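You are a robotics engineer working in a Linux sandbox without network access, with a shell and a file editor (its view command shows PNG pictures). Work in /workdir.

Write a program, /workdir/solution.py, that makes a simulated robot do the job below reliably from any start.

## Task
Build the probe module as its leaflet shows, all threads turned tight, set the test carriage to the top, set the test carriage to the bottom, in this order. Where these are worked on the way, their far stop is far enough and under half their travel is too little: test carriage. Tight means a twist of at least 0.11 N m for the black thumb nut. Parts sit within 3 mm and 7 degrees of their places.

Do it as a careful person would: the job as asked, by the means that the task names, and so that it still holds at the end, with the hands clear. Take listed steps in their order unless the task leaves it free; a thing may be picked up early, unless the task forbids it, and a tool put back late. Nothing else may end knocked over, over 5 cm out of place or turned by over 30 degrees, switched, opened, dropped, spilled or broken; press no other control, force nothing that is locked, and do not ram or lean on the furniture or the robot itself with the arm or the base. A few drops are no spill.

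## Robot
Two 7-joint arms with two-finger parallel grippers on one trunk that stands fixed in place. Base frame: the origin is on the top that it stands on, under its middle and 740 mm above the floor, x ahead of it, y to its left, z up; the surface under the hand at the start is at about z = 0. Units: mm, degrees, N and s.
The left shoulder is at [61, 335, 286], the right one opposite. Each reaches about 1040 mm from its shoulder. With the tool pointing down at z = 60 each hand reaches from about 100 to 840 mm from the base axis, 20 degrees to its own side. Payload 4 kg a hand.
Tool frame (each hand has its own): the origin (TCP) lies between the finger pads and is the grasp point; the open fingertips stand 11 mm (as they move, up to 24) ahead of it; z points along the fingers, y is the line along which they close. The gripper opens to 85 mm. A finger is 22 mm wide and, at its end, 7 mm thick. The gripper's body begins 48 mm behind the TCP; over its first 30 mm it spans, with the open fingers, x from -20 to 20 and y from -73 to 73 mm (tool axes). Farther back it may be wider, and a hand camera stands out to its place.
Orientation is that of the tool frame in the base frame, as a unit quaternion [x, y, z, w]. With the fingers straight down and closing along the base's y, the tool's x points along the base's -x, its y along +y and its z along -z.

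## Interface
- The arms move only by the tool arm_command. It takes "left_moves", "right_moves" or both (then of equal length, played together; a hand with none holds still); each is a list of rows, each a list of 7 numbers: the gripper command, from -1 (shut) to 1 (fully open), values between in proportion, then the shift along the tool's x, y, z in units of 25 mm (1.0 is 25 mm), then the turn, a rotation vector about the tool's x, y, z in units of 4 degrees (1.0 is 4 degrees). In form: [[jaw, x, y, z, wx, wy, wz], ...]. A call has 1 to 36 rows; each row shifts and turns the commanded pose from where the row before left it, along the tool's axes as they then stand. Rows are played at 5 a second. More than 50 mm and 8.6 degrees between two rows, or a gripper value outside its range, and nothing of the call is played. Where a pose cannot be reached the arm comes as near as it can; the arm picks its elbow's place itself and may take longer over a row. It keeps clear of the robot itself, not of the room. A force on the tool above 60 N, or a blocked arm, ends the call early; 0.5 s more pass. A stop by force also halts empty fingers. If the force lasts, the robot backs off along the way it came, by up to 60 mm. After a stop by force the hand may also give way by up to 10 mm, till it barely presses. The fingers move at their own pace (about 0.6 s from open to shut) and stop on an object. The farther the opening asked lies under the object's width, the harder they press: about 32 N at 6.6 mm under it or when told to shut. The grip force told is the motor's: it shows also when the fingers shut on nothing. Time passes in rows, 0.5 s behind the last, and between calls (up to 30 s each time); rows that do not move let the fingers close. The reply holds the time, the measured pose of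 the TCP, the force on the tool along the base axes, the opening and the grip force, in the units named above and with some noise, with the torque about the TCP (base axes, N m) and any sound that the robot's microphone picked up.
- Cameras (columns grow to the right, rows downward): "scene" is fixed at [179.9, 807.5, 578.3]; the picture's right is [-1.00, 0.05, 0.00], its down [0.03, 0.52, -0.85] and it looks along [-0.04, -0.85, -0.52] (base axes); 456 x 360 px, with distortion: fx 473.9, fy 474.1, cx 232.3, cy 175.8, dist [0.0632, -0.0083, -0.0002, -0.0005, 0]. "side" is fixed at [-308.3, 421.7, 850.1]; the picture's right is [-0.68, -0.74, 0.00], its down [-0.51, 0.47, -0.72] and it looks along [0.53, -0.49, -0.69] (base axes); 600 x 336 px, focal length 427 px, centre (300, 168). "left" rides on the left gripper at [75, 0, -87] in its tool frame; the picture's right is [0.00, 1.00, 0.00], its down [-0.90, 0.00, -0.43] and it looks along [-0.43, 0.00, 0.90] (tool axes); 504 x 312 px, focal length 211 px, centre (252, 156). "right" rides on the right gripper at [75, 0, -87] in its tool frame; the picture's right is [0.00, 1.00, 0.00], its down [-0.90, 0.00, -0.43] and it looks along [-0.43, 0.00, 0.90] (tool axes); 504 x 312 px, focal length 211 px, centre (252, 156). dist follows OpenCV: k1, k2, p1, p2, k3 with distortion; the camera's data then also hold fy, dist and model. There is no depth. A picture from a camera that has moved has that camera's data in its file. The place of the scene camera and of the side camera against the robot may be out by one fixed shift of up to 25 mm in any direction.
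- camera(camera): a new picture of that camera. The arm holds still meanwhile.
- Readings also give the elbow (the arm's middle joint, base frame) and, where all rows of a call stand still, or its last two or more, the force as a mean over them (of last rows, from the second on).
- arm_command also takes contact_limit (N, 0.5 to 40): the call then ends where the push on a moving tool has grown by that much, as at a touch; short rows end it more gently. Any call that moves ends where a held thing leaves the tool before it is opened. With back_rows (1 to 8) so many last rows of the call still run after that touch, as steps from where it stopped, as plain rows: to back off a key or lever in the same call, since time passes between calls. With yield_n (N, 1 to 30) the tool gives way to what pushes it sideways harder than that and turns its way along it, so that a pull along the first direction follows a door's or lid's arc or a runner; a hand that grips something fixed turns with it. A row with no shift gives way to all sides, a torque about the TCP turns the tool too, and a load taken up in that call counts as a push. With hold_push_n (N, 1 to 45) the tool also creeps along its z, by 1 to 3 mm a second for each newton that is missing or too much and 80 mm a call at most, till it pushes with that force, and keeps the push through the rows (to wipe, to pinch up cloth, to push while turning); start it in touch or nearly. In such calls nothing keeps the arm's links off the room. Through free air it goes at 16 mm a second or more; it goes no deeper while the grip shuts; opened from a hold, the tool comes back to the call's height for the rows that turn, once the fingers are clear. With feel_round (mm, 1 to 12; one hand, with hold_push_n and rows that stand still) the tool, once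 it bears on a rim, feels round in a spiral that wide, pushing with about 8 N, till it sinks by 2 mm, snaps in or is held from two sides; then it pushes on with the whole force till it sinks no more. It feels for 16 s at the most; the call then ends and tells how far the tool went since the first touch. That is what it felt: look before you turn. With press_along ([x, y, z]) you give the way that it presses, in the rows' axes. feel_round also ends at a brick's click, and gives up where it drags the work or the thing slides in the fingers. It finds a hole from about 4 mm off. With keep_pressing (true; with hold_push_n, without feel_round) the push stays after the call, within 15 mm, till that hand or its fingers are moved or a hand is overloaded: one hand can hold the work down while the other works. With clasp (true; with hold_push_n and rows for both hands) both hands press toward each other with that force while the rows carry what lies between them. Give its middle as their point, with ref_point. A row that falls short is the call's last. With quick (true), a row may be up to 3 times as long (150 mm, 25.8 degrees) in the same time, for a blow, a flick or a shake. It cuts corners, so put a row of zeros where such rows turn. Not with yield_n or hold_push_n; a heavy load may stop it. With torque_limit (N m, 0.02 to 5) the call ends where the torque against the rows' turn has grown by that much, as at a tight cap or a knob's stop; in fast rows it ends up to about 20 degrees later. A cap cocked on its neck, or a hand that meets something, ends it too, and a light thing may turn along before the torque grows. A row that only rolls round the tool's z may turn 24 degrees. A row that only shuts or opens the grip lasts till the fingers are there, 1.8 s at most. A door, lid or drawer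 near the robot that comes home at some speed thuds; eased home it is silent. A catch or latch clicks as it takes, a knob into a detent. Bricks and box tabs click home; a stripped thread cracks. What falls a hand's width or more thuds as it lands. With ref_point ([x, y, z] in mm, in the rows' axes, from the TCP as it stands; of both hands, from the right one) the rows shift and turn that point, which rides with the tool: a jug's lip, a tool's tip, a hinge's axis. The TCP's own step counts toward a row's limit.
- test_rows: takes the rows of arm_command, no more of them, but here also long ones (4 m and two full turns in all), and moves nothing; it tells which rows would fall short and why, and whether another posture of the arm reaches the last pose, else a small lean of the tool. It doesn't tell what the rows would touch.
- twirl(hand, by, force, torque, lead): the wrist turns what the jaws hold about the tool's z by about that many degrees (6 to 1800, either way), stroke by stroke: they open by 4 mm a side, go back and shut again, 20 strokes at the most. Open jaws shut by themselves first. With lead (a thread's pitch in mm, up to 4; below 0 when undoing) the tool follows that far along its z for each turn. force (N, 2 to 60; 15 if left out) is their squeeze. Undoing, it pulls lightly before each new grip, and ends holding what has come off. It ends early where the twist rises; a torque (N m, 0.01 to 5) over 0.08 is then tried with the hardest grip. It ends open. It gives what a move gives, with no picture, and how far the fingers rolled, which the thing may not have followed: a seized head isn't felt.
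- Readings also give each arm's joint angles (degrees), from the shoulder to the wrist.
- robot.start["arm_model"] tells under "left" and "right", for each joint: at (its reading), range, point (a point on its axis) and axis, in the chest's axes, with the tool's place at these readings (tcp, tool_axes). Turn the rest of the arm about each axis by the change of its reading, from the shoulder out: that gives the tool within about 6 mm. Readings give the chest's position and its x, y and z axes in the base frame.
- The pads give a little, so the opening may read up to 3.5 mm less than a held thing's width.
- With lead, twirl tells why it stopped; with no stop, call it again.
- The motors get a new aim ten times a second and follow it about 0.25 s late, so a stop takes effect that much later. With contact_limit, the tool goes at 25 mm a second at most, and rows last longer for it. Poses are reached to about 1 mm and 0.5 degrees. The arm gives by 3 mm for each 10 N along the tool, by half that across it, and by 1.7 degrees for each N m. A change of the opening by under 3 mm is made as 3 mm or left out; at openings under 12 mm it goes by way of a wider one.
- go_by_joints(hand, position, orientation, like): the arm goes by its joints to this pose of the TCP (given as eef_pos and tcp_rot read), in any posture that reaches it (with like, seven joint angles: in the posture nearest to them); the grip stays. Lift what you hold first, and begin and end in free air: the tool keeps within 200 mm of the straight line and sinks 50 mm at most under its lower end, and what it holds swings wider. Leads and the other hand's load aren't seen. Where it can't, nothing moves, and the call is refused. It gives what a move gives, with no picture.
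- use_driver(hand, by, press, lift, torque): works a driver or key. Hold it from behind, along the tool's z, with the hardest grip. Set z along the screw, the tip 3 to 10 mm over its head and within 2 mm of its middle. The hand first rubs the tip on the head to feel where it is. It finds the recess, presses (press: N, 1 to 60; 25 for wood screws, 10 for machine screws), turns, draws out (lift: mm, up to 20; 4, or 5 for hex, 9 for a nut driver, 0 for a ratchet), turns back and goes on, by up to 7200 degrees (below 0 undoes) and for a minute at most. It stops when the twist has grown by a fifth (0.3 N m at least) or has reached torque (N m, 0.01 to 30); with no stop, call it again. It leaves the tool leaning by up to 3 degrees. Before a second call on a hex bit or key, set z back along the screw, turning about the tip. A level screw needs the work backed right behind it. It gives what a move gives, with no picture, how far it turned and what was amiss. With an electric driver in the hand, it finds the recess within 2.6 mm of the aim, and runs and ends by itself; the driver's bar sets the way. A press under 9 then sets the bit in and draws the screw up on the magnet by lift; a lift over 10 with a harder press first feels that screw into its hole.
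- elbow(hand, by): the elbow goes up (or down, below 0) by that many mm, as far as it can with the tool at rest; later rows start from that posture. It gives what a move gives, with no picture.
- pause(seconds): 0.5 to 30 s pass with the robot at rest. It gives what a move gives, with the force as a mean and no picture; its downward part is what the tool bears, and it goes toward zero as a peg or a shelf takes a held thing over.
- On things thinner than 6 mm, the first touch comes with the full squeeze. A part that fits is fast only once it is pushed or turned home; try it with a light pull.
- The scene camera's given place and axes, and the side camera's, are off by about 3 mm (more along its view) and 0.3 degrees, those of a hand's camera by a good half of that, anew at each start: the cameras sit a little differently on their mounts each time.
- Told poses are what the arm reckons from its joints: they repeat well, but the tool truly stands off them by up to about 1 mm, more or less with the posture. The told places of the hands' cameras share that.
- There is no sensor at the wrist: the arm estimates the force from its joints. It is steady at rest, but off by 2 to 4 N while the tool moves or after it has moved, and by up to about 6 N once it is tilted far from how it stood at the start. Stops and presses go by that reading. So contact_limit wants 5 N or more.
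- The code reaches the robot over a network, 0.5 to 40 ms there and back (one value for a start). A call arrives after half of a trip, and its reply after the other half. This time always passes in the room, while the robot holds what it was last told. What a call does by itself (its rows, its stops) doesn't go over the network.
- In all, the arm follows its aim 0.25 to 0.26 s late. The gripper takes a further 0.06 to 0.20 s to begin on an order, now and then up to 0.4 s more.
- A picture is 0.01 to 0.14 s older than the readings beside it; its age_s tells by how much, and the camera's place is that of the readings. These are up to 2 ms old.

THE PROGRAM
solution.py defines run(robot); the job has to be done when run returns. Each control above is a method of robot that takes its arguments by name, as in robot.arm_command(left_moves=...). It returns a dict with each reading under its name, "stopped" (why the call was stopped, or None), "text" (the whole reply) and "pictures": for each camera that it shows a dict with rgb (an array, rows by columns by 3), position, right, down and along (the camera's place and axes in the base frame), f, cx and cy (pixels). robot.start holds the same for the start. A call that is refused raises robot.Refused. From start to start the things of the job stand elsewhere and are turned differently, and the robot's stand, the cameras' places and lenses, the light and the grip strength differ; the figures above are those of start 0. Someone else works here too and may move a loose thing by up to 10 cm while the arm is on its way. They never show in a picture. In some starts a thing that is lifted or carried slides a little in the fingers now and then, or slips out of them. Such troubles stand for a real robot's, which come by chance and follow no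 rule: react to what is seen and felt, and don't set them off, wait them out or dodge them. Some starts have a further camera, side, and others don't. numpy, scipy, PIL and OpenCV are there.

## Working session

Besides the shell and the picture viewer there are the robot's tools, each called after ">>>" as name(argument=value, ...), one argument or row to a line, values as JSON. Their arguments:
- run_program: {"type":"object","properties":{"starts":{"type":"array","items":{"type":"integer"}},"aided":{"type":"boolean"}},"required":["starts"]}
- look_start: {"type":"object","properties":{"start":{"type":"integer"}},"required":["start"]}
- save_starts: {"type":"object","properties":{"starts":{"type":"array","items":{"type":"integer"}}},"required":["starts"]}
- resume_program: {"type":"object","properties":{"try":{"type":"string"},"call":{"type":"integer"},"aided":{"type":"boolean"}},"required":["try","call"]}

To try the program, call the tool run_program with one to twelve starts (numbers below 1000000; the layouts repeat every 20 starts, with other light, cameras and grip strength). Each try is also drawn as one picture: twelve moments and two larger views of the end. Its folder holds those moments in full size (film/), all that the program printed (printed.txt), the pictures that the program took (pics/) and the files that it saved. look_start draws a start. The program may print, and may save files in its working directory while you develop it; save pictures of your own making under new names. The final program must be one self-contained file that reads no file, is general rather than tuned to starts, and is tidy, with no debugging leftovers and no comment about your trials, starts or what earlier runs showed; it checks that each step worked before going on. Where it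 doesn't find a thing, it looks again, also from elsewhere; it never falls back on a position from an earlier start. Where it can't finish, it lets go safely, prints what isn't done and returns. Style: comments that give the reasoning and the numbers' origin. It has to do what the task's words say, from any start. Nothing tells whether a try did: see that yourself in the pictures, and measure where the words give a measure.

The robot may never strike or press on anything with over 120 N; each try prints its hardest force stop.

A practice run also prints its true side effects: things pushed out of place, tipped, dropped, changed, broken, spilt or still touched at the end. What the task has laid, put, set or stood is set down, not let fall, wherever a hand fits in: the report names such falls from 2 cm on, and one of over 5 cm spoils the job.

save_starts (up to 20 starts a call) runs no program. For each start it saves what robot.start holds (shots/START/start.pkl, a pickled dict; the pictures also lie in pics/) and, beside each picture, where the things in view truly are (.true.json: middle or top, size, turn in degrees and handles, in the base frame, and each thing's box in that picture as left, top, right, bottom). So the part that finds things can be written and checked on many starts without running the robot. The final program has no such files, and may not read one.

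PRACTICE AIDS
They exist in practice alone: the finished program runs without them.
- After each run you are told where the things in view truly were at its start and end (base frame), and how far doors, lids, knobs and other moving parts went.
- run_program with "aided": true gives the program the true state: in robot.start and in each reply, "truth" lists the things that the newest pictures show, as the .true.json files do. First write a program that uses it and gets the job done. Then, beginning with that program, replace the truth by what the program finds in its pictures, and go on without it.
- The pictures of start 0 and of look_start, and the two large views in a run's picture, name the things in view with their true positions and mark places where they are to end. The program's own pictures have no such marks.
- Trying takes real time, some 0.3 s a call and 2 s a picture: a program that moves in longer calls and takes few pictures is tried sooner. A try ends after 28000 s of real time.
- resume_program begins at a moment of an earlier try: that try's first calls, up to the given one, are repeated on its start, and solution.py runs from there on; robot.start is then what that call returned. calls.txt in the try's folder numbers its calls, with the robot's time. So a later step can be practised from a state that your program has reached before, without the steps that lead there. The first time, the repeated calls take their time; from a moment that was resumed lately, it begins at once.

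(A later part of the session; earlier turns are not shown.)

View /workdir/tmp/a.png

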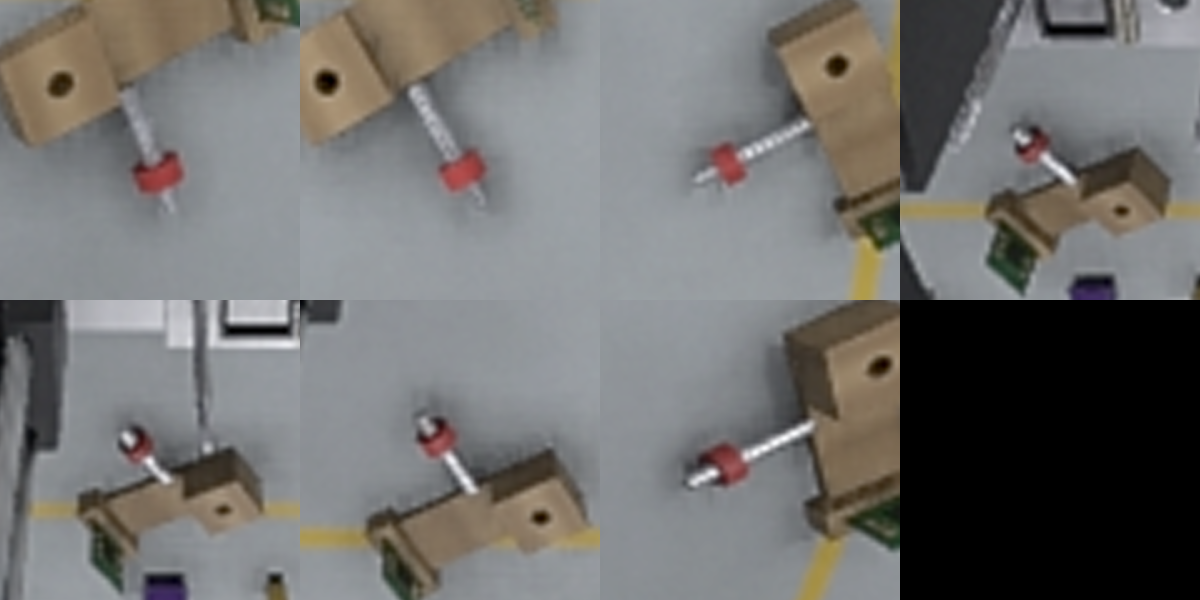

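```bash
cd /workdir; ls -la . dev tmp; wc -l dev/*.py; cat dev/build.py dev/head.py dev/geom.py
```

```text
.:
total 72
drwxr-xr-x  8 agent agent  4096 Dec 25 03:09 .
drwxr-xr-x 22 root  root   4096 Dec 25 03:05 ..
drwxr-xr-x  2 agent agent  4096 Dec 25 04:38 dev
drwxr-xr-x  2 agent agent  4096 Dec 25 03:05 pics
drwxr-xr-x 37 agent agent  4096 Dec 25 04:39 runs
drwxr-xr-x 42 agent agent  4096 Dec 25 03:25 shots
-rw-r--r--  1 agent agent 37988 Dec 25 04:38 solution.py
drwxr-xr-x  3 agent agent  4096 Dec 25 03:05 start0
drwxr-xr-x  2 agent agent  4096 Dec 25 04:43 tmp

dev:
total 124
drwxr-xr-x 2 agent agent  4096 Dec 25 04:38 .
drwxr-xr-x 8 agent agent  4096 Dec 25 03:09 ..
-rw-r--r-- 1 agent agent 10646 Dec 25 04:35 arm.py
-rw-r--r-- 1 agent agent  2168 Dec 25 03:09 base0.py
-rw-r--r-- 1 agent agent   332 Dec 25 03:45 build.py
-rw-r--r-- 1 agent agent  3162 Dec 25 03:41 chain.py
-rw-r--r-- 1 agent agent   618 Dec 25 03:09 e1.py
-rw-r--r-- 1 agent agent  1550 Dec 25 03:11 e2.py
-rw-r--r-- 1 agent agent  1689 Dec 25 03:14 e3.py
-rw-r--r-- 1 agent agent  1998 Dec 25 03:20 e4.py
-rw-r--r-- 1 agent agent  1036 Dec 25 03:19 e5.py
-rw-r--r-- 1 agent agent  8194 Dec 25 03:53 e6.py
-rw-r--r-- 1 agent agent   831 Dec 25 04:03 e7.py
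-rw-r--r-- 1 agent agent   755 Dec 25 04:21 e8.py
-rw-r--r-- 1 agent agent   840 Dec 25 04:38 e9.py
-rw-r--r-- 1 agent agent  9100 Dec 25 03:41 geom.py
-rw-r--r-- 1 agent agent   352 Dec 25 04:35 head.py
-rw-r--r-- 1 agent agent  3861 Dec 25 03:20 kin.py
-rw-r--r-- 1 agent agent  5664 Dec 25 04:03 models.py
-rw-r--r-- 1 agent agent  8224 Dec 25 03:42 see.py
-rw-r--r-- 1 agent agent  6343 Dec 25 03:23 shape.py

tmp:
total 2664
drwxr-xr-x 2 agent agent    4096 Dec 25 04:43 .
drwxr-xr-x 8 agent agent    4096 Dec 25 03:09 ..
-rw-r--r-- 1 agent agent  562689 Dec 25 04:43 a.png
-rw-r--r-- 1 agent agent 1688654 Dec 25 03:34 b.png
-rw-r--r-- 1 agent agent  343949 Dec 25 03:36 c.png
-rw-r--r-- 1 agent agent    4241 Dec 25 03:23 cal.py
-rw-r--r-- 1 agent agent     992 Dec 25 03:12 crop.py
-rw-r--r-- 1 agent agent    2504 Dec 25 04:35 fake.py
-rw-r--r-- 1 agent agent     897 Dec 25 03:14 geo.py
-rw-r--r-- 1 agent agent    3091 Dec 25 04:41 lib.py
-rw-r--r-- 1 agent agent     864 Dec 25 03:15 rect.py
-rw-r--r-- 1 agent agent    3679 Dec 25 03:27 stand.pkl
-rw-r--r-- 1 agent agent    5779 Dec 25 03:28 stand2.pkl
-rw-r--r-- 1 agent agent     998 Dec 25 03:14 t1.py
-rw-r--r-- 1 agent agent    2879 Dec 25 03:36 t10.py
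-rw-r--r-- 1 agent agent    1997 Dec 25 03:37 t11.py
-rw-r--r-- 1 agent agent     689 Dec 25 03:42 t12.py
-rw-r--r-- 1 agent agent     324 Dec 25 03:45 t13.py
-rw-r--r-- 1 agent agent     541 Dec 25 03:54 t14.py
-rw-r--r-- 1 agent agent    1247 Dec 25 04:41 t15.py
-rw-r--r-- 1 agent agent     733 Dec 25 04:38 t16.py
-rw-r--r-- 1 agent agent    1540 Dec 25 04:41 t17.py
-rw-r--r-- 1 agent agent     838 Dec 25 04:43 t18.py
-rw-r--r-- 1 agent agent     333 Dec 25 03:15 t2.py
-rw-r--r-- 1 agent agent    1507 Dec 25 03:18 t3.py
-rw-r--r-- 1 agent agent     671 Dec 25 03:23 t4.py
-rw-r--r-- 1 agent agent    1890 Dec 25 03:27 t5.py
-rw-r--r-- 1 agent agent    1224 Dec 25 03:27 t6.py
-rw-r--r-- 1 agent agent    1505 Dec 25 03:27 t7.py
-rw-r--r-- 1 agent agent    2843 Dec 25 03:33 t8.py
-rw-r--r-- 1 agent agent    1415 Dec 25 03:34 t9.py
-rw-r--r-- 1 agent agent     512 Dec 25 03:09 up.py
  233 dev/arm.py
   45 dev/base0.py
    4 dev/build.py
   65 dev/chain.py
   13 dev/e1.py
   43 dev/e2.py
   29 dev/e3.py
   34 dev/e4.py
   10 dev/e5.py
  101 dev/e6.py
   13 dev/e7.py
   11 dev/e8.py
   15 dev/e9.py
  211 dev/geom.py
   11 dev/head.py
   91 dev/kin.py
  107 dev/models.py
  158 dev/see.py
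  136 dev/shape.py
 1330 total
import sys
mods=sys.argv[1:] or ['job']
src=''.join(open(f'/workdir/dev/{m}.py').read() for m in ['head','geom','chain','models','see']+(['find'] if __import__('os').path.exists('/workdir/dev/find.py') else [])+['arm']+mods)
open('/workdir/solution.py','w').write(src); compile(src,'s','exec'); print(len(src.splitlines()),'lines')
"""Builds the probe module on its test stand, then runs the test carriage to the top and to the bottom."""

from collections import namedtuple
from functools import cached_property, lru_cache

import cv2
import numpy as np
from scipy.sparse.csgraph import dijkstra
from scipy.spatial.distance import cdist
from scipy.spatial.transform import Rotation

# ----------------------------------------------------------------------------- geometry

X, Y, UP = np.eye(3)
FINGERS_DOWN = np.diag([-1.0, 1.0, -1.0])


def unit(v):
    v = np.asarray(v, float)
    return v / np.maximum(np.linalg.norm(v, axis=-1, keepdims=True), 1e-9)


def turn(axis, degrees):
    """Rotation matrices about unit axes; both may be arrays."""
    return Rotation.from_rotvec(np.asarray(axis, float) * np.radians(degrees)[..., None]).as_matrix()


def pointing(yaw, pitch=0.0, roll=0.0):
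    """The tool's axes. At yaw 0 the fingers close along y and the camera looks toward +x; pitch tips them that way."""
    return turn(UP, yaw) @ turn(Y, -pitch) @ turn(X, roll) @ FINGERS_DOWN


def wrap(degrees, period=360.0):
    return (degrees + period / 2) % period - period / 2


def angle(a, b):
    return float(np.degrees(np.arccos(np.clip(unit(a) @ unit(b), -1, 1))))


def lattice(*ticks):
    return np.stack(np.meshgrid(*ticks, indexing="ij"), -1).reshape(-1, len(ticks)).astype(float)


class Pose:
    """A frame within another: its axes as the columns of R, and its origin p."""

    def __init__(self, p=(0.0, 0.0, 0.0), R=np.eye(3)):
        self.p, self.R = np.array(p, float), np.array(R, float)

    def __matmul__(self, other):
        if isinstance(other, Pose):
            return Pose(self.R @ other.p + self.p, self.R @ other.R)
        return np.asarray(other, float) @ self.R.T + self.p

    @property
    def inverse(self):
        return Pose(-self.p @ self.R, self.R.T)

    @property
    def z(self):
        return self.R[:, 2]

    @property
    def yaw(self):
        """The heading of the y axis, which stays level when a hand is pitched or a part is laid on its side."""
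        return float(np.degrees(np.arctan2(-self.R[0, 1], self.R[1, 1])))

    @property
    def tilt(self):
        return angle(self.z, UP)

    def shifted(self, by):
        return Pose(self.p + by, self.R)

    def turned(self, degrees):
        """Turned about its own z."""
        return Pose(self.p, self.R @ turn(UP, degrees))

    def way_to(self, other, shift, degrees):
        """The poses on the straight way to another, in even steps of at most this shift and turn."""
        twist = Rotation.from_matrix(self.R.T @ other.R).as_rotvec(degrees=True)
        count = int(max(np.linalg.norm(other.p - self.p) / shift, np.linalg.norm(twist) / degrees)) + 1
        return [Pose(self.p + t * (other.p - self.p), self.R @ turn(twist, t)) for t in np.arange(1, count + 1) / count]


Solid = namedtuple("Solid", "centre half round bore paint axes")


def box(x0, x1, y0, y1, z0, z1, paint=None, well=None, axes=np.eye(3)):
    """A block; `well` is half the size (x, y) of an opening in its top."""
    low, high = np.array([x0, y0, z0], float), np.array([x1, y1, z1], float)
    return Solid(axes @ (low + high) / 2, np.abs(high - low) / 2, False, well, paint, axes)


def rod(radius, z0, z1, paint=None, at=(0.0, 0.0), bore=None, axes=np.eye(3)):
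    """A cylinder along the z of `axes`; `bore` is the radius of a hole through it."""
    centre = axes @ np.array([at[0], at[1], (z0 + z1) / 2])
    return Solid(centre, np.array([radius, radius, abs(z1 - z0) / 2]), True, bore, paint, axes)


def stroke(a, b, spacing):
    """Points along a straight edge, and its direction at each."""
    a, b = np.array(a, float), np.array(b, float)
    count = max(2, round(np.linalg.norm(b - a) / spacing))
    return a + (np.arange(count)[:, None] + 0.5) / count * (b - a), np.tile(unit(b - a), (count, 1))


def ring(radius, z, spacing):
    """Points along a circle about the z axis, and its direction at each."""
    a = np.linspace(0, 2 * np.pi, max(10, round(2 * np.pi * radius / spacing)), endpoint=False)
    c, s = np.cos(a), np.sin(a)
    return np.stack([radius * c, radius * s, z + 0 * a], 1), np.stack([-s, c, 0 * a], 1)


def joined(pieces):
    return tuple(np.vstack(column) for column in zip(*pieces))


class Shape:
    """A rigid thing made of blocks and cylinders, in a frame of its own; `marks` are further edges to be seen on it."""

    def __init__(self, solids, spacing=1.5, marks=()):
        self.solids, self.spacing = solids, spacing
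        self.centre = np.array([s.centre for s in solids])
        self.half = np.array([s.half for s in solids])
        self.axes = np.array([s.axes for s in solids])
        self.round = np.array([s.round for s in solids])
        self.creases = joined(self.edges(spacing) + list(marks))
        self.skin = joined(self.edges(max(spacing, 5)))[0]
        self.middle = (self.skin.min(0) + self.skin.max(0)) / 2
        self.radius = np.linalg.norm(self.skin - self.middle, axis=1).max()

    def edges(self, spacing):
        found = []
        for s in self.solids:
            x, y, z = s.half
            if s.round:
                pieces = [ring(r, h, spacing) for r in (x, s.bore) if r for h in {-z, z}]
            else:
                loops = [(x, y, -z), (x, y, z)] + ([(*s.bore, z)] if s.bore else [])
                around = [(1, 1), (-1, 1), (-1, -1), (1, -1)]
                pieces = [stroke((i * x, j * y, -z), (i * x, j * y, z), spacing) for i, j in around]
                pieces += [stroke((i * a, j * b, h), (k * a, m * b, h), spacing)
                           for a, b, h in loops for (i, j), (k, m) in zip(around, around[1:] + around[:1])]
            found += [(p @ s.axes.T + s.centre, way @ s.axes.T) for p, way in pieces]
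        return found

    def outline(self, eye):
        """The creases, and the lines along which the cylinders turn away from an eye."""
        pieces = [self.creases]
        for s in self.solids:
            if s.round and s.half[2] > 1:
                e = (eye - s.centre) @ s.axes
                grazing = np.arccos(min(1.0, s.half[0] / max(np.hypot(e[0], e[1]), 1e-6)))
                for a in np.arctan2(e[1], e[0]) + np.array([grazing, -grazing]):
                    x, y = s.half[0] * np.cos(a), s.half[0] * np.sin(a)
                    p, way = stroke((x, y, -s.half[2]), (x, y, s.half[2]), self.spacing)
                    pieces.append((p @ s.axes.T + s.centre, way @ s.axes.T))
        return joined(pieces)

    def hit(self, eye, points, grow=-0.1):
        """How far (0 at the eye, 1 at the point) each sight line runs till it meets each solid; inf for a miss."""
        o = np.einsum("mi,mij->mj", eye - self.centre, self.axes)
        d = np.einsum("ni,mij->nmj", points - eye, self.axes, optimize=True) + 1e-9
        half = np.maximum(self.half + grow, 1e-3)
        a, b = (-half - o) / d, (half - o) / d
        enter, leave = np.minimum(a, b), np.maximum(a, b)
        if self.round.any():
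            r = self.round
            dd = (d[:, r, :2] ** 2).sum(-1)
            od = (d[:, r, :2] * o[r, :2]).sum(-1)
            square = od ** 2 - dd * ((o[r, :2] ** 2).sum(-1) - half[r, 0] ** 2)
            root = np.sqrt(np.maximum(square, 0))
            enter[:, r, :2] = np.where(square > 0, (-od - root) / dd, np.inf)[..., None]
            leave[:, r, :2] = ((-od + root) / dd)[..., None]
        enter, leave = enter.max(-1), leave.min(-1)
        return np.where((enter < leave) & (enter > 0), enter, np.inf)

    def distance(self, points):
        """From each point to the nearest solid; below zero inside one."""
        nearest = np.full(points.shape[:-1], np.inf)
        for s in self.solids:
            x, y, z = np.abs(np.moveaxis((points - s.centre) @ s.axes, -1, 0))
            over = [np.hypot(x, y) - s.half[0]] if s.round else [x - s.half[0], y - s.half[1]]
            over.append(z - s.half[2])
            outside = np.sqrt(sum(np.maximum(o, 0) ** 2 for o in over))
            nearest = np.minimum(nearest, outside + np.minimum(np.maximum.reduce(over), 0))
        return nearest


class Thing:
    """A shape and where it is believed to be; the pose is None while that is unknown."""

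    def __init__(self, shape, pose=None):
        self.shape, self.pose = shape, pose

    @property
    def middle(self):
        return self.pose @ self.shape.middle

    def distance(self, points):
        return self.shape.distance(self.pose.inverse @ points)


def clearance(shape, poses, things, enough=30.0):
    """The gap between a shape at each of some poses and the nearest thing; no more than `enough` is told."""
    p, R = np.array([pose.p for pose in poses]), np.array([pose.R for pose in poses])
    middles = R @ shape.middle + p
    gap = np.full(len(p), enough)
    for thing in things:
        near = thing.distance(middles) < shape.radius + enough
        if not near.any():
            continue
        # Two solids come nearest on an edge of one or the other, so each one's edges are tried against the other.
        mine = thing.distance(shape.skin @ R[near].transpose(0, 2, 1) + p[near, None]).min(1)
        skin = thing.pose @ thing.shape.skin
        skin = skin[cdist(skin, middles[near]).min(1) < shape.radius + enough]
        theirs = shape.distance((skin - p[near, None]) @ R[near]).min(1, initial=enough)
        gap[near] = np.minimum(gap[near], np.minimum(mine, theirs))
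    return gap
```

```bash
cd /workdir; cat dev/chain.py dev/models.py
```

```text
# ----------------------------------------------------------------------------- kinematics

class Chain:
    """Kinematics of one arm, from the model that the robot tells at the start."""

    def __init__(self, model, chest):
        self.at = np.array(model["at"], float)
        self.range = np.array(model["range"], float)
        self.points = np.array(model["point"], float) + chest
        self.axes = unit(model["axis"])
        self.tcp = np.array(model["tcp"], float) + chest
        self.tool = Rotation.from_matrix(np.array(model["tool_axes"], float).T).as_matrix()
        self.shoulder = self.points[1]
        self.upper = np.linalg.norm(self.points[3] - self.points[1])
        self.fore = np.linalg.norm(self.points[5] - self.points[3])
        self.hand = np.linalg.norm(self.tcp - self.points[5])
        self.sense = -np.sign(self.axes[0, 2])

    def forward(self, q):
        q = np.atleast_2d(q)
        R = np.broadcast_to(np.eye(3), (len(q), 3, 3))
        t = np.zeros((len(q), 3))
        points, axes = [], []
        for j in range(7):
            points.append(R @ self.points[j] + t)
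            axes.append(R @ self.axes[j])
            R = R @ turn(self.axes[j], q[:, j] - self.at[j])
            t = points[-1] - R @ self.points[j]
        return R @ self.tcp + t, R @ self.tool, np.stack(points, 1), np.stack(axes, 1)

    def settle(self, q, p, R, rounds=4):
        q = np.array(np.atleast_2d(q), float)
        for i in range(rounds + 1):
            tcp, tool, points, axes = self.forward(q)
            error = np.hstack([p - tcp, 300 * Rotation.from_matrix(R @ tool.transpose(0, 2, 1)).as_rotvec()])
            if i < rounds:
                J = np.concatenate([np.cross(axes, tcp[:, None] - points), 300 * axes], 2)
                step = J @ np.linalg.solve(J.transpose(0, 2, 1) @ J + 25 * np.eye(6), error[..., None])
                q += np.clip(np.degrees(step[..., 0]), -15, 15)
        return q, np.linalg.norm(error, axis=1)

    def postures(self, p, R, swivel):
        z = R[:, :, 2]
        reach = p - self.hand * z - self.shoulder
        d = np.linalg.norm(reach, axis=1, keepdims=True)
        n = reach / d
        along = np.clip((d ** 2 + self.upper ** 2 - self.fore ** 2) / (2 * d), -self.upper, self.upper - 1)
        up = unit(UP - n * n[:, 2:])
        s = np.radians(swivel)[:, None]
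        elbow = n * along + np.sqrt(self.upper ** 2 - along ** 2) * (np.cos(s) * up + np.sin(s) * np.cross(n, up))
        u, f = unit(elbow), unit(reach - elbow)
        a2, a4, a6 = unit(np.cross(UP, u)), unit(np.cross(u, f)), unit(np.cross(f, z))

        def between(a, b, about):
            return np.degrees(np.arctan2((np.cross(a, b) * about).sum(-1), (a * b).sum(-1)))

        k = self.sense
        q = np.stack([between(np.array([0.0, 1, 0]), a2, -k * UP), between(UP, u, a2), between(a2, a4, k * u),
                      between(u, f, a4), between(a4, a6, k * f), between(f, z, a6),
                      wrap(between(a6, R[:, :, 1], k * z) + 180)], 1)
        back = np.abs(q[:, 2]) > 100
        q[back, :3] = wrap(q[back, :3] * [1, -1, 1] + [180, 0, 180])
        return self.settle(q, p, R)


# ----------------------------------------------------------------------------- what there is
# All sizes were measured on the things themselves, in close pictures from the hand cameras.

# The test stand's frame has its origin on the bench under the middle of the carriage's plate, x toward the column.
PLATE, STUD_TOP, STUD_X = 54.0, 131.0, 49.0
HOLE_X, SLOT_X, POCKET_X = -24.4, -0.5, 21.0
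HANDLE = np.array([84.0, -58.0, 50.5])
TRAVEL = 150.0

CARRIAGE = Shape([
    box(-64, 64, -31, 31, 44.5, PLATE),
    box(SLOT_X - 4.1, SLOT_X + 4.1, -21.2, 21.2, PLATE, 63.3, well=(1.5, 18.7)),
    box(POCKET_X - 17.4, POCKET_X + 17.4, -17.4, 17.4, PLATE, 61.5, well=(14.4, 14.4)),
    rod(3.1, PLATE, STUD_TOP, at=(-STUD_X, 0)),
    rod(3.1, PLATE, STUD_TOP, at=(STUD_X, 0)),
    box(64, 112.4, -20.3, 20.3, 44.5, 53.3),
    box(112.4, 133.7, -39.5, 39.5, 44.5, 103, "black"),
    rod(7.7, 33.8, 77.3, "red", at=HANDLE[[0, 2]], axes=turn(X, 90)),
], 2.5, marks=[(ring(7.15, PLATE, 1.5)[0] + HOLE_X * X, ring(7.15, PLATE, 1.5)[1])])

COLUMN = Shape([
    box(95.5, 170, -60, 60, 0, 9.6, "black"),
    box(141, 158, -25, 25, 9.6, 275, "black"),
    box(112.4, 163.5, -42, 42, 275, 283.5, "black"),
    rod(5, 9.6, 275, at=(125, 28)),
    rod(5, 9.6, 275, at=(125, -28)),
], 4)

# The stand is bolted to its bench, half a metre from the wall that the bench ends at.
WALL = Shape([box(-700, 600, -600, -500, 0, 1200)], 400)

# A card that leans back by 30 degrees from its foot.
LEAFLET = Shape([box(0, 2, -210, 210, 0, 306, "white", axes=turn(Y, 30))], 8)

# What the robot itself has on the bench, in the base frame: the mast with its bracket, and the arms' feet.
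MAST = Shape([rod(54, 0, 70), box(-80, 72, -54, 54, 70, 104), box(-300, 10, -35, 35, 104, 900)], 15)
ARM_FOOT = Shape([rod(56, -290, 55)], 15)

# The wooden holder's frame is that of the sensor board that stands in it.
HOLDER = Shape([
    box(-7.7, 7.7, -25, 25, 0, 14, "wood", well=(2.4, 19.9)),
    box(-60, -7.7, -18, 18, 0, 5.3, "wood"),
    box(-96, -60, -18, 18, 0, 24, "wood"),
], 2.5, marks=[(ring(4.9, 24, 1.5)[0] - 78 * X, ring(4.9, 24, 1.5)[1])])

# A part's frame has its origin in the middle of its underside and is turned as the stand's is once it is in place.
#   width, heading: the size across the fingers, and the hand's yaw in the part's frame for that grip
#   period: the turn that leaves it the same (0 for a round one)
#   low: how far down the fingertips may go, so that they stay clear of the plate when it is home
#   seat, mouth: the height of its origin when home, and when it first meets what takes it
#   push: the force that brings it home, in N
Kind = namedtuple("Kind", "name shape width heading period low seat mouth push")

BUSH = Kind("guide bush", Shape([rod(10.7, 10, 20, "yellow", bore=4.4), rod(6.7, 0, 10, "yellow")]),
            21.5, 0, 0, 12, PLATE - 10, PLATE, 15)
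PLUNGER = Kind("plunger", Shape([rod(8.8, 35, 45, "red"), rod(3.9, 0, 35), rod(3.4, 45, 56)]),
               18, 0, 0, 36.5, PLATE - 25, PLATE + 10, 6)
SPRING = Kind("spring", Shape([rod(6.1, 0, 34, "blue", bore=4.7)]),
              12, 0, 0, 10, PLATE + 20, PLATE + 31, 5)
BOARD = Kind("sensor board", Shape([box(-0.8, 0.8, -18, 18, 0, 40, "green"), box(-3, -0.8, -5.8, 5.8, 19, 31.4)]),
             36, 0, 360, 19, PLATE, 63.3, 15)
MOTOR = Kind("motor", Shape([box(-13.4, 13.4, -13.4, 13.4, 5.5, 24, "black"), box(-13.6, 13.6, -13.6, 13.6, 24, 30),
                             box(-13.6, 13.6, -13.6, 13.6, 0, 5.5), rod(8.4, 30, 31), rod(2.5, 31, 42)]),
             27.5, 0, 90, 13, PLATE, 61.5, 12)
WHEEL = Kind("encoder wheel", Shape([rod(10.5, 0, 11.5, "yellow", bore=2.7)]),
             21, 0, 0, 2.5, PLATE + 34, PLATE + 42, 25)
TUBE = Kind("spacer tube", Shape([rod(7.45, 0, 58, "steel", bore=3.75)]),
            15, 0, 0, 34, PLATE, STUD_TOP, 6)
COVER = Kind("cover", Shape([box(-62, 62, -28, 28, 0, 60.7, "white")], 2.5,
                            [(ring(3.7, 60.7, 1)[0] + x * X, ring(3.7, 60.7, 1)[1]) for x in (-STUD_X, STUD_X)]),
             56, 0, 180, 38, PLATE, STUD_TOP - 58, 8)
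NUT = Kind("thumb nut", Shape([rod(9.7, 0, 14, "black", bore=3.2)]),
           19.5, 0, 0, 3, PLATE + 60.7, STUD_TOP, 5)

# The leaflet's steps 2 to 10: each part, and how far along the plate it goes.
STEPS = [(BUSH, HOLE_X), (PLUNGER, HOLE_X), (SPRING, HOLE_X), (BOARD, SLOT_X), (MOTOR, POCKET_X), (WHEEL, POCKET_X),
         (TUBE, STUD_X), (TUBE, -STUD_X), (COVER, 0.0), (NUT, STUD_X), (NUT, -STUD_X)]


class Part(Thing):
    def __init__(self, kind, pose=None):
        super().__init__(kind.shape, pose)
        self.kind = kind
        self.seated = False


def fingertip(opening):
    """How far the fingertips stand ahead of the TCP: the fingers swing on links of 57.5 mm."""
    return np.sqrt(57.5 ** 2 - (opening / 2 - 5.7) ** 2) - 33


@lru_cache(None)
def gripper(opening):
    """The hand in the tool frame: pads, knuckles and linkage, then the body, its plug, the camera and the wrist's camera."""
    h, t = opening / 2, fingertip(opening)
    solids = []
    for side in (1, -1):
        solids += [box(-11, 11, side * h, side * (h + 7), t - 37.5, t),
                   box(-9, 9, side * (h + 7), side * (h + 13), t - 40, t - 15),
                   box(-20, 20, side * (h + 1), side * (h + 16), -60, t - 37),
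                   box(-14, 14, side * (h + 16), side * (h + 32), -70, t - 42)]
    wide = max(63, h + 32)
    solids += [box(-20, 20, -wide, wide, -100, -48), rod(38, -190, -100), box(-55, -30, -17, 17, -116, -80),
               box(65, 98, -12, 12, -112, -80), box(38, 65, -8, 8, -126, -98), box(38, 81, -45, 45, -163, -135)]
    return Shape(solids, 6)
```

```bash
cd /workdir; cat dev/see.py dev/arm.py
```

```text
# ----------------------------------------------------------------------------- seeing

def finger_edges():
    """The sharp edges of the wide-open fingers and of the palm, in the tool frame."""
    lines = [((11, 44, 7.6), (11, 49, 7.6)), ((-9, 42.85, 11.15), (7, 42.85, 11.2)), ((-11, 42.85, -24), (-11, 42.85, 8)),
             ((11, 44.2, -24), (11, 44.15, 7)), ((11, 49.4, -24), (11, 49.4, 0)), ((11, 45, -26.45), (11, 49, -26.45)),
             ((12, 8.5, -49.6), (12, 14.5, -49.6)), ((12, 1.5, -51.25), (12, 6.5, -49.9))]
    return joined([stroke(np.multiply(a, [1, side, 1]), np.multiply(b, [1, side, 1]), 1.2) for a, b in lines for side in (1, -1)])


Edges = namedtuple("Edges", "points pixels normals")


class View:
    """A picture, the true place of the camera that took it, and the hand that shows in it."""

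    def __init__(self, picture, camera, own=()):
        self.rgb, self.camera, self.own = np.asarray(picture["rgb"], np.float32), camera, list(own)
        self.f = picture["f"]
        self.centre = np.array([picture["cx"], picture["cy"]]) - 0.5    # the told centre counts from the pixels' corner
        self.size = np.array(self.rgb.shape[1::-1])

    def project(self, points):
        local = (points - self.camera.p) @ self.camera.R
        return local[..., :2] / np.maximum(local[..., 2:], 1) * self.f + self.centre

    def inside(self, pixels):
        return ((pixels > 3) & (pixels < self.size - 4)).all(-1)

    def shows(self, points, others=()):
        """Which points lie in the picture with neither the hand nor one of the other things before them."""
        seen = self.inside(self.project(points))
        for thing in [*self.own, *others]:
            if seen.any():
                back = thing.pose.inverse
                seen[seen] = thing.shape.hit(back @ self.camera.p, back @ points[seen], 0.7).min(1) > 1
        return seen

    def edges(self, points, ways):
        """Edge points in the picture; those of edges that point at the camera are left out."""
        pixels = self.project(points)
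        along = self.project(points + 0.1 * ways) - pixels
        keep = np.linalg.norm(along, axis=1) * np.linalg.norm(points - self.camera.p, axis=1) > 0.03 * self.f
        return Edges(points[keep], pixels[keep], unit(along[keep])[:, ::-1] * [1, -1])

    def outline(self, thing, others=()):
        eye = thing.pose.inverse @ self.camera.p
        points, ways = thing.shape.outline(eye)
        seen = thing.shape.hit(eye, points).min(1) > 1
        points, ways = thing.pose @ points[seen], ways[seen] @ thing.pose.R.T
        seen = self.shows(points, others)
        return self.edges(points[seen], ways[seen])

    @cached_property
    def gradient(self):
        smooth = cv2.GaussianBlur(self.rgb, (0, 0), 0.6)
        return cv2.Scharr(smooth, -1, 1, 0) / 32, cv2.Scharr(smooth, -1, 0, 1) / 32

    @cached_property
    def faint(self):
        """The gradient below which an edge is not told from grain and soft shadows: three times the usual one."""
        gx, gy = self.gradient
        return float(np.sqrt(9 * np.median((gx * gx + gy * gy).sum(2)) + 4))

    @cached_property
    def grain(self):
        """The edge direction at each pixel as (cos, sin) of twice its angle, fading where the edge is faint."""
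        gx, gy = self.gradient
        xx, yy, xy = (gx * gx).sum(2), (gy * gy).sum(2), (gx * gy).sum(2)
        return np.dstack([xx - yy, 2 * xy]) / (xx + yy + self.faint ** 2)[..., None]

    def agreement(self, edges, shifts):
        """For each shift of a thing, how well (-1 to 1) each of its edge points lies on an edge of its own direction."""
        nx, ny = edges.normals.T
        found = sample(self.grain, self.project(edges.points + shifts[:, None]))
        return found[..., 0] * (nx * nx - ny * ny) + found[..., 1] * 2 * nx * ny

    def offsets(self, edges, reach):
        """How far along its normal each point has to go to the picture's nearest edge, and how sure that edge is."""
        steps = np.arange(-reach - 0.5, reach + 0.6, 0.25)
        where = edges.pixels[:, None] + steps[:, None] * edges.normals[:, None]
        gx, gy = (sample(g, where, cv2.INTER_CUBIC) for g in self.gradient)
        nx, ny = edges.normals.T[..., None, None]
        across, along = np.linalg.norm(gx * nx + gy * ny, axis=2), np.linalg.norm(gx * ny - gy * nx, axis=2)
        middle = across[:, 2:-2]
        peak = (middle >= across[:, 1:-3]) & (middle > across[:, 3:-1]) & (middle > 2 * along[:, 2:-2])
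        merit = peak * np.sqrt(middle) * np.exp(-(steps[2:-2] / reach) ** 2)
        best = merit.argmax(1) + 2
        before, top, after = (across[np.arange(len(best)), best + k] for k in (-2, 0, 2))
        between = np.clip((before - after) / 2 / np.minimum(before - 2 * top + after, -1e-6), -1, 1)
        return steps[best] + between / 2, (merit.max(1) > 0) * top ** 2 / (top ** 2 + 4 * self.faint ** 2)


def sample(image, pixels, how=cv2.INTER_LINEAR):
    return cv2.remap(image, pixels.astype(np.float32), None, how)


def fit(pose, edges_at, views, spread, axes=np.eye(3), reaches=(3, 2, 1.5, 1.5)):
    """Moves a pose till the edges that `edges_at(pose, view)` gives lie on the pictures' edges.

    `spread` is how far off the pose may be: mm along the `axes`, then degrees about them.
    """
    prior = np.diag(1 / np.square(spread, dtype=float))
    step = np.zeros(6)
    fitted = pose
    for reach in reaches:
        normal, pull = prior.copy(), -prior @ step
        for view in views:
            edges = edges_at(fitted, view)
            if len(edges.points) < 4:
                continue
            offset, sure = view.offsets(edges, reach)
            # An edge is good to 0.3 px, and some four neighbouring points share their error.
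            weight = sure / (1 + (offset / (0.3 * reach)) ** 2) ** 2 / (4 * 0.3 ** 2)
            local = view.camera.inverse @ edges.points
            slope = np.column_stack([edges.normals, -(edges.normals * local[:, :2]).sum(1) / local[:, 2]])
            slope = slope * view.f / local[:, 2:] @ view.camera.R.T
            jacobian = np.hstack([slope @ axes, np.radians(np.cross(edges.points - fitted.p, slope) @ axes)])
            normal += jacobian.T @ (jacobian * weight[:, None])
            pull += jacobian.T @ (weight * offset)
        step += np.linalg.solve(normal, pull)
        fitted = Pose(pose.p + axes @ step[:3], turn(axes @ step[3:], 1) @ pose.R)
    return fitted


def camera_mount(pictures, nominal):
    """Where a hand's camera truly sits on the tool, from where the open fingers show in its pictures."""
    points, ways = finger_edges()
    points, ways = nominal.inverse @ points, ways @ nominal.R
    views = [View(picture, Pose()) for picture in pictures]
    # The mount is off by about 1 mm across the view, 2 mm along it and 0.1 degrees.
    shifts = lattice(np.arange(-4, 4.1, 0.5), np.arange(-4, 4.1, 0.5), np.arange(-7, 7.1))
    score = sum(view.agreement(view.edges(points, ways), shifts).mean(1) for view in views)
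    seen = fit(Pose(shifts[score.argmax()]), lambda pose, view: view.edges(pose @ points, ways), views,
               [1, 1, 2, 0.1, 0.1, 0.1])
    return nominal @ seen.inverse


def match(thing, views, others=(), shifts=np.zeros((1, 3))):
    """For each shift of a thing, the share of its outline that the pictures bear out."""
    total, count = np.zeros(len(shifts)), 0
    for view in views:
        edges = view.outline(thing, others)
        if len(edges.points):
            total += view.agreement(edges, shifts).sum(1)
            count += len(edges.points)
    return total / max(count, 25)


def refine(thing, views, others, spread, axes=np.eye(3), search=4.0):
    """The thing's pose by these pictures, looked for within `search` mm of where it is thought to be, and its match."""
    ticks = [np.arange(-search, search + 0.1, max(0.8, search / 8)) if s > 1 else [0] for s in spread[:3]]
    shifts = lattice(*ticks) @ axes.T
    start = thing.pose.shifted(shifts[match(thing, views, others, shifts).argmax()])
    pose = fit(start, lambda pose, view: view.outline(Thing(thing.shape, pose), others), views, spread, axes)
    return pose, match(Thing(thing.shape, pose), views, others)[0]


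# ----------------------------------------------------------------------------- the arms

GIVE = 0.3    # mm that the arm gives for each newton along the tool


class Trouble(Exception):
    """A step did not go as planned."""


class Link:
    """The robot and its latest readings."""

    def __init__(self, robot):
        self.robot, self.start, self.readings = robot, robot.start, robot.start

    def call(self, control, **arguments):
        try:
            self.readings = getattr(self.robot, control)(**arguments)
        except self.robot.Refused as refusal:
            raise Trouble(f"{control} was refused: {refusal}") from None
        return self.readings["stopped"]


class Arm:
    """One arm with its hand and camera."""

    FAST = (45, 8)    # mm and degrees a row, just under the controller's limit

    def __init__(self, link, name):
        self.link, self.name = link, name
        start = link.start
        self.chain = Chain(start["arm_model"][name], np.array(start["chest position"], float))
        self.side = np.sign(self.chain.shoulder[1])
        self.asked = 85.0    # the opening last asked for
        self.part = self.grip = None    # what the hand holds, and its pose in the tool frame
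        self.aim = self.pose    # the pose last commanded, which rows count from
        picture = start["pictures"][name]
        self.nominal = self.pose.inverse @ self.told(picture)
        self.mount = camera_mount([picture], self.nominal)

    def reading(self, what):
        return np.array(self.link.readings[f"{self.name}_{what}"], float)

    @property
    def pose(self):
        return Pose(self.reading("eef_pos"), Rotation.from_quat(self.reading("tcp_rot")).as_matrix())

    @property
    def joints(self):
        return self.reading("joint angles")

    @property
    def force(self):
        return self.reading("wrist_force")

    @property
    def opening(self):
        return float(self.reading("gripper_width"))

    @property
    def hand(self):
        return gripper(int(np.clip(round(self.opening), 0, 85)))

    @staticmethod
    def told(picture):
        axes = np.array([picture["right"], picture["down"], picture["along"]]).T
        return Pose(picture["position"], Rotation.from_matrix(axes).as_matrix())

    def picture(self):
        return self.link.robot.camera(camera=self.name)["pictures"][self.name]

    def view(self, picture):
        tool = self.told(picture) @ self.nominal.inverse
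        view = View(picture, tool @ self.mount, [Thing(self.hand, tool)])
        view.tool = tool
        return view

    def look(self):
        return self.view(self.picture())

    def play(self, poses, rest=1, **options):
        """One row to each pose, then rows that stand still, so that the readings after them are settled."""
        jaw, rows = self.asked / 42.5 - 1, []
        for pose in poses:
            step = self.aim.inverse @ pose
            rows.append([jaw, *(step.p / 25).tolist(), *(Rotation.from_matrix(step.R).as_rotvec(degrees=True) / 4).tolist()])
            self.aim = pose
        rows += [[jaw, 0, 0, 0, 0, 0, 0]] * rest
        for first in range(0, len(rows), 36):
            stopped = self.link.call("arm_command", **{f"{self.name}_moves": rows[first:first + 36]}, **options)
            if stopped:
                self.aim = self.pose
                return stopped
            if "hold_push_n" in options:
                self.aim = self.pose.shifted(-GIVE * self.force @ self.pose.z * self.pose.z)
        return None

    def slide(self, *stations, pace=FAST):
        """Goes straight from station to station through free air."""
        poses = [self.aim]
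        for station in stations:
            poses += poses[-1].way_to(station, *pace)
        stopped = self.play(poses[1:])
        if stopped:
            raise Trouble(f"the {self.name} arm was stopped: {stopped}")
        if np.linalg.norm(self.pose.p - stations[-1].p) > 5:
            raise Trouble(f"the {self.name} arm fell short")

    def swing(self, goal):
        """Goes to a posture by the joints; a long way in pieces, since the tool may not leave the straight line by much."""
        postures = np.linspace(self.joints, goal, int(np.abs(goal - self.joints)[:6].max() / 70) + 2)[1:]
        for posture, p, R in zip(postures, *self.chain.forward(postures)[:2]):
            stopped = self.link.call("go_by_joints", hand=self.name, position=p.tolist(),
                                     orientation=Rotation.from_matrix(R).as_quat().tolist(), like=posture.tolist())
            self.aim = self.pose if stopped else Pose(p, R)
            if stopped:
                raise Trouble(f"the {self.name} arm was stopped: {stopped}")

    def set_opening(self, opening):
        self.asked = float(opening)
        return self.play([], rest=2)

    def limbs(self, postures):
        """Balls of about LIMB mm along the upper arm, the forearm and the wrist, for each posture."""
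        tcp, tool, points, _ = self.chain.forward(postures)
        corners = [points[:, 1], points[:, 3], points[:, 5], tcp - 190 * tool[:, :, 2]]
        shares = [np.linspace(0.4, 1, 6), np.linspace(0.15, 1, 7), np.linspace(0.25, 1, 4)]
        return np.concatenate([a[:, None] + t[:, None] * (b - a)[:, None] for a, b, t in zip(corners, corners[1:], shares)], 1)

    def as_things(self):
        """The arm as it stands, for the other one to keep clear of."""
        balls = self.limbs(self.joints)[0]
        limbs = Shape([rod(50, z - 45, z + 45, at=(x, y)) for x, y, z in balls], 100)
        return [Thing(limbs, Pose()), Thing(self.hand, self.pose)]


# ----------------------------------------------------------------------------- planning moves

LIMB = np.repeat([50.0, 46.0, 40.0], [6, 7, 4])
SPARE = 15.0
PARKED = np.array([0.0, -10, 0, 65, 0, 105, 140])    # high up before the shoulder, clear of the other arm's work
SWIVELS = np.arange(-75.0, 76, 15)    # of the elbow about the line from shoulder to wrist; 0 is elbow up


def limb_gaps(arm, postures, things):
    balls = arm.limbs(postures)
    gap = balls[..., 2].copy()
    for thing in things:
        if thing.shape.radius > 40:
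            gap = np.minimum(gap, thing.distance(balls))
    return (gap - LIMB).min(1)


def reach(arm, routes, things, start=None):
    """For each route (a list of tool poses), the posture to begin it in, and a cost in seconds; inf where there is none.

    Rows keep the elbow near its swivel, so a route is checked with one swivel throughout.
    """
    count, stations = len(routes), len(routes[0])
    p = np.repeat([pose.p for route in routes for pose in route], len(SWIVELS), 0)
    R = np.repeat([pose.R for route in routes for pose in route], len(SWIVELS), 0)
    q, error = arm.chain.postures(p, R, np.tile(SWIVELS, count * stations))
    slack = np.minimum(q - arm.chain.range[:, 0], arm.chain.range[:, 1] - q).min(1)
    good = (error < 2) & (slack > 4) & (q[:, 3] > 20)
    gap = np.zeros(len(q))
    if good.any():
        gap[good] = limb_gaps(arm, q[good], things)
    strain = np.where(good & (gap > 8), 0.4 * np.maximum(15 - slack, 0) + 0.15 * np.maximum(30 - gap, 0), np.inf)
    q = q.reshape(count, stations, len(SWIVELS), 7)
    cost = strain.reshape(q.shape[:3]).max(1) + np.abs(SWIVELS) / 30
    cost[(np.abs(np.diff(q, axis=1)) > 50).any((1, 3))] = np.inf
    cost += np.abs(q[:, 0] - (arm.joints if start is None else start)).max(-1) / 40
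    best = cost.argmin(1)
    return q[np.arange(count), 0, best], cost[np.arange(count), best]


def hand_gaps(shape, poses, things, load=None):
    """The gap between the hand (and a `load` in its frame) and the bench or the nearest thing, at each tool pose."""
    gap = np.minimum(clearance(shape, poses, things), [(pose @ shape.skin)[:, 2].min() for pose in poses])
    if load:
        gap = np.minimum(gap, hand_gaps(load.shape, [pose @ load.pose for pose in poses], things))
    return gap


def gaps(arm, postures, things):
    """The gap between the arm, with its hand and load, and the nearest thing, in each posture."""
    tools = [Pose(p, R) for p, R in zip(*arm.chain.forward(postures)[:2])]
    load = arm.part and Thing(arm.part.shape, arm.grip)
    return np.minimum(hand_gaps(arm.hand, tools, things, load), limb_gaps(arm, postures, things))


def way_is_clear(arm, a, b, things):
    """Whether the arm passes from one posture to another, all joints moving evenly, with SPARE mm to spare."""
    postures = np.linspace(a, b, int(np.abs(b - a).max() / 3) + 3)
    gap, height = gaps(arm, postures, things), arm.chain.forward(postures)[0][:, 2]
    # An end that is nearer than that to something is left or reached without coming nearer still.
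    steps = 0.5 * np.arange(len(gap))
    wanted = np.minimum(SPARE, np.minimum(gap[0] + steps, gap[-1] + steps[::-1]) - 1)
    return bool((gap >= wanted).all() and height.min() > min(height[0], height[-1]) - 40)


def travel(arm, goal, things):
    """Takes the arm to a posture: directly, or else by the shortest clear way through postures scattered above the line."""
    start = arm.joints
    if not way_is_clear(arm, start, goal, things):
        random = np.random.default_rng(0)
        seeds = start + np.clip(random.uniform(-0.5, 1.5, (60, 1)), 0, 1) * (goal - start)
        tcp, tool = arm.chain.forward(seeds)[:2]
        shifts = random.uniform([-150, -150, 40], [100, 150, 280], (60, 3)) * random.uniform(0.3, 1, (60, 1))
        spares, _ = arm.chain.settle(seeds, tcp + shifts, tool, rounds=8)
        spares = np.vstack([spares, PARKED, [*PARKED[:6], start[6]], [*PARKED[:6], goal[6]]])
        spares = np.clip(spares, arm.chain.range[:, 0] + 4, arm.chain.range[:, 1] - 4)
        nodes = np.vstack([start, goal, spares[gaps(arm, spares, things) > SPARE + 1]])
        # A stop on the way takes as long as 25 degrees of swing.
        lengths = cdist(nodes, nodes, "chebyshev") + 0.2 * cdist(nodes, nodes) + 25
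        lengths[0, 1] = lengths[1, 0] = np.inf
        clear = lru_cache(None)(lambda i, j: way_is_clear(arm, nodes[i], nodes[j], things))
        while True:
            before = dijkstra(lengths, indices=1, return_predecessors=True)[1]
            if before[0] < 0:
                raise Trouble(f"there is no clear way for the {arm.name} arm")
            way = [0]
            while way[-1] != 1:
                way.append(before[way[-1]])
            blocked = next(((i, j) for i, j in zip(way, way[1:]) if not clear(i, j)), None)
            if not blocked:
                break
            lengths[blocked] = lengths[blocked[::-1]] = np.inf
        for i in way[1:-1]:
            arm.swing(nodes[i])
    arm.swing(goal)
```

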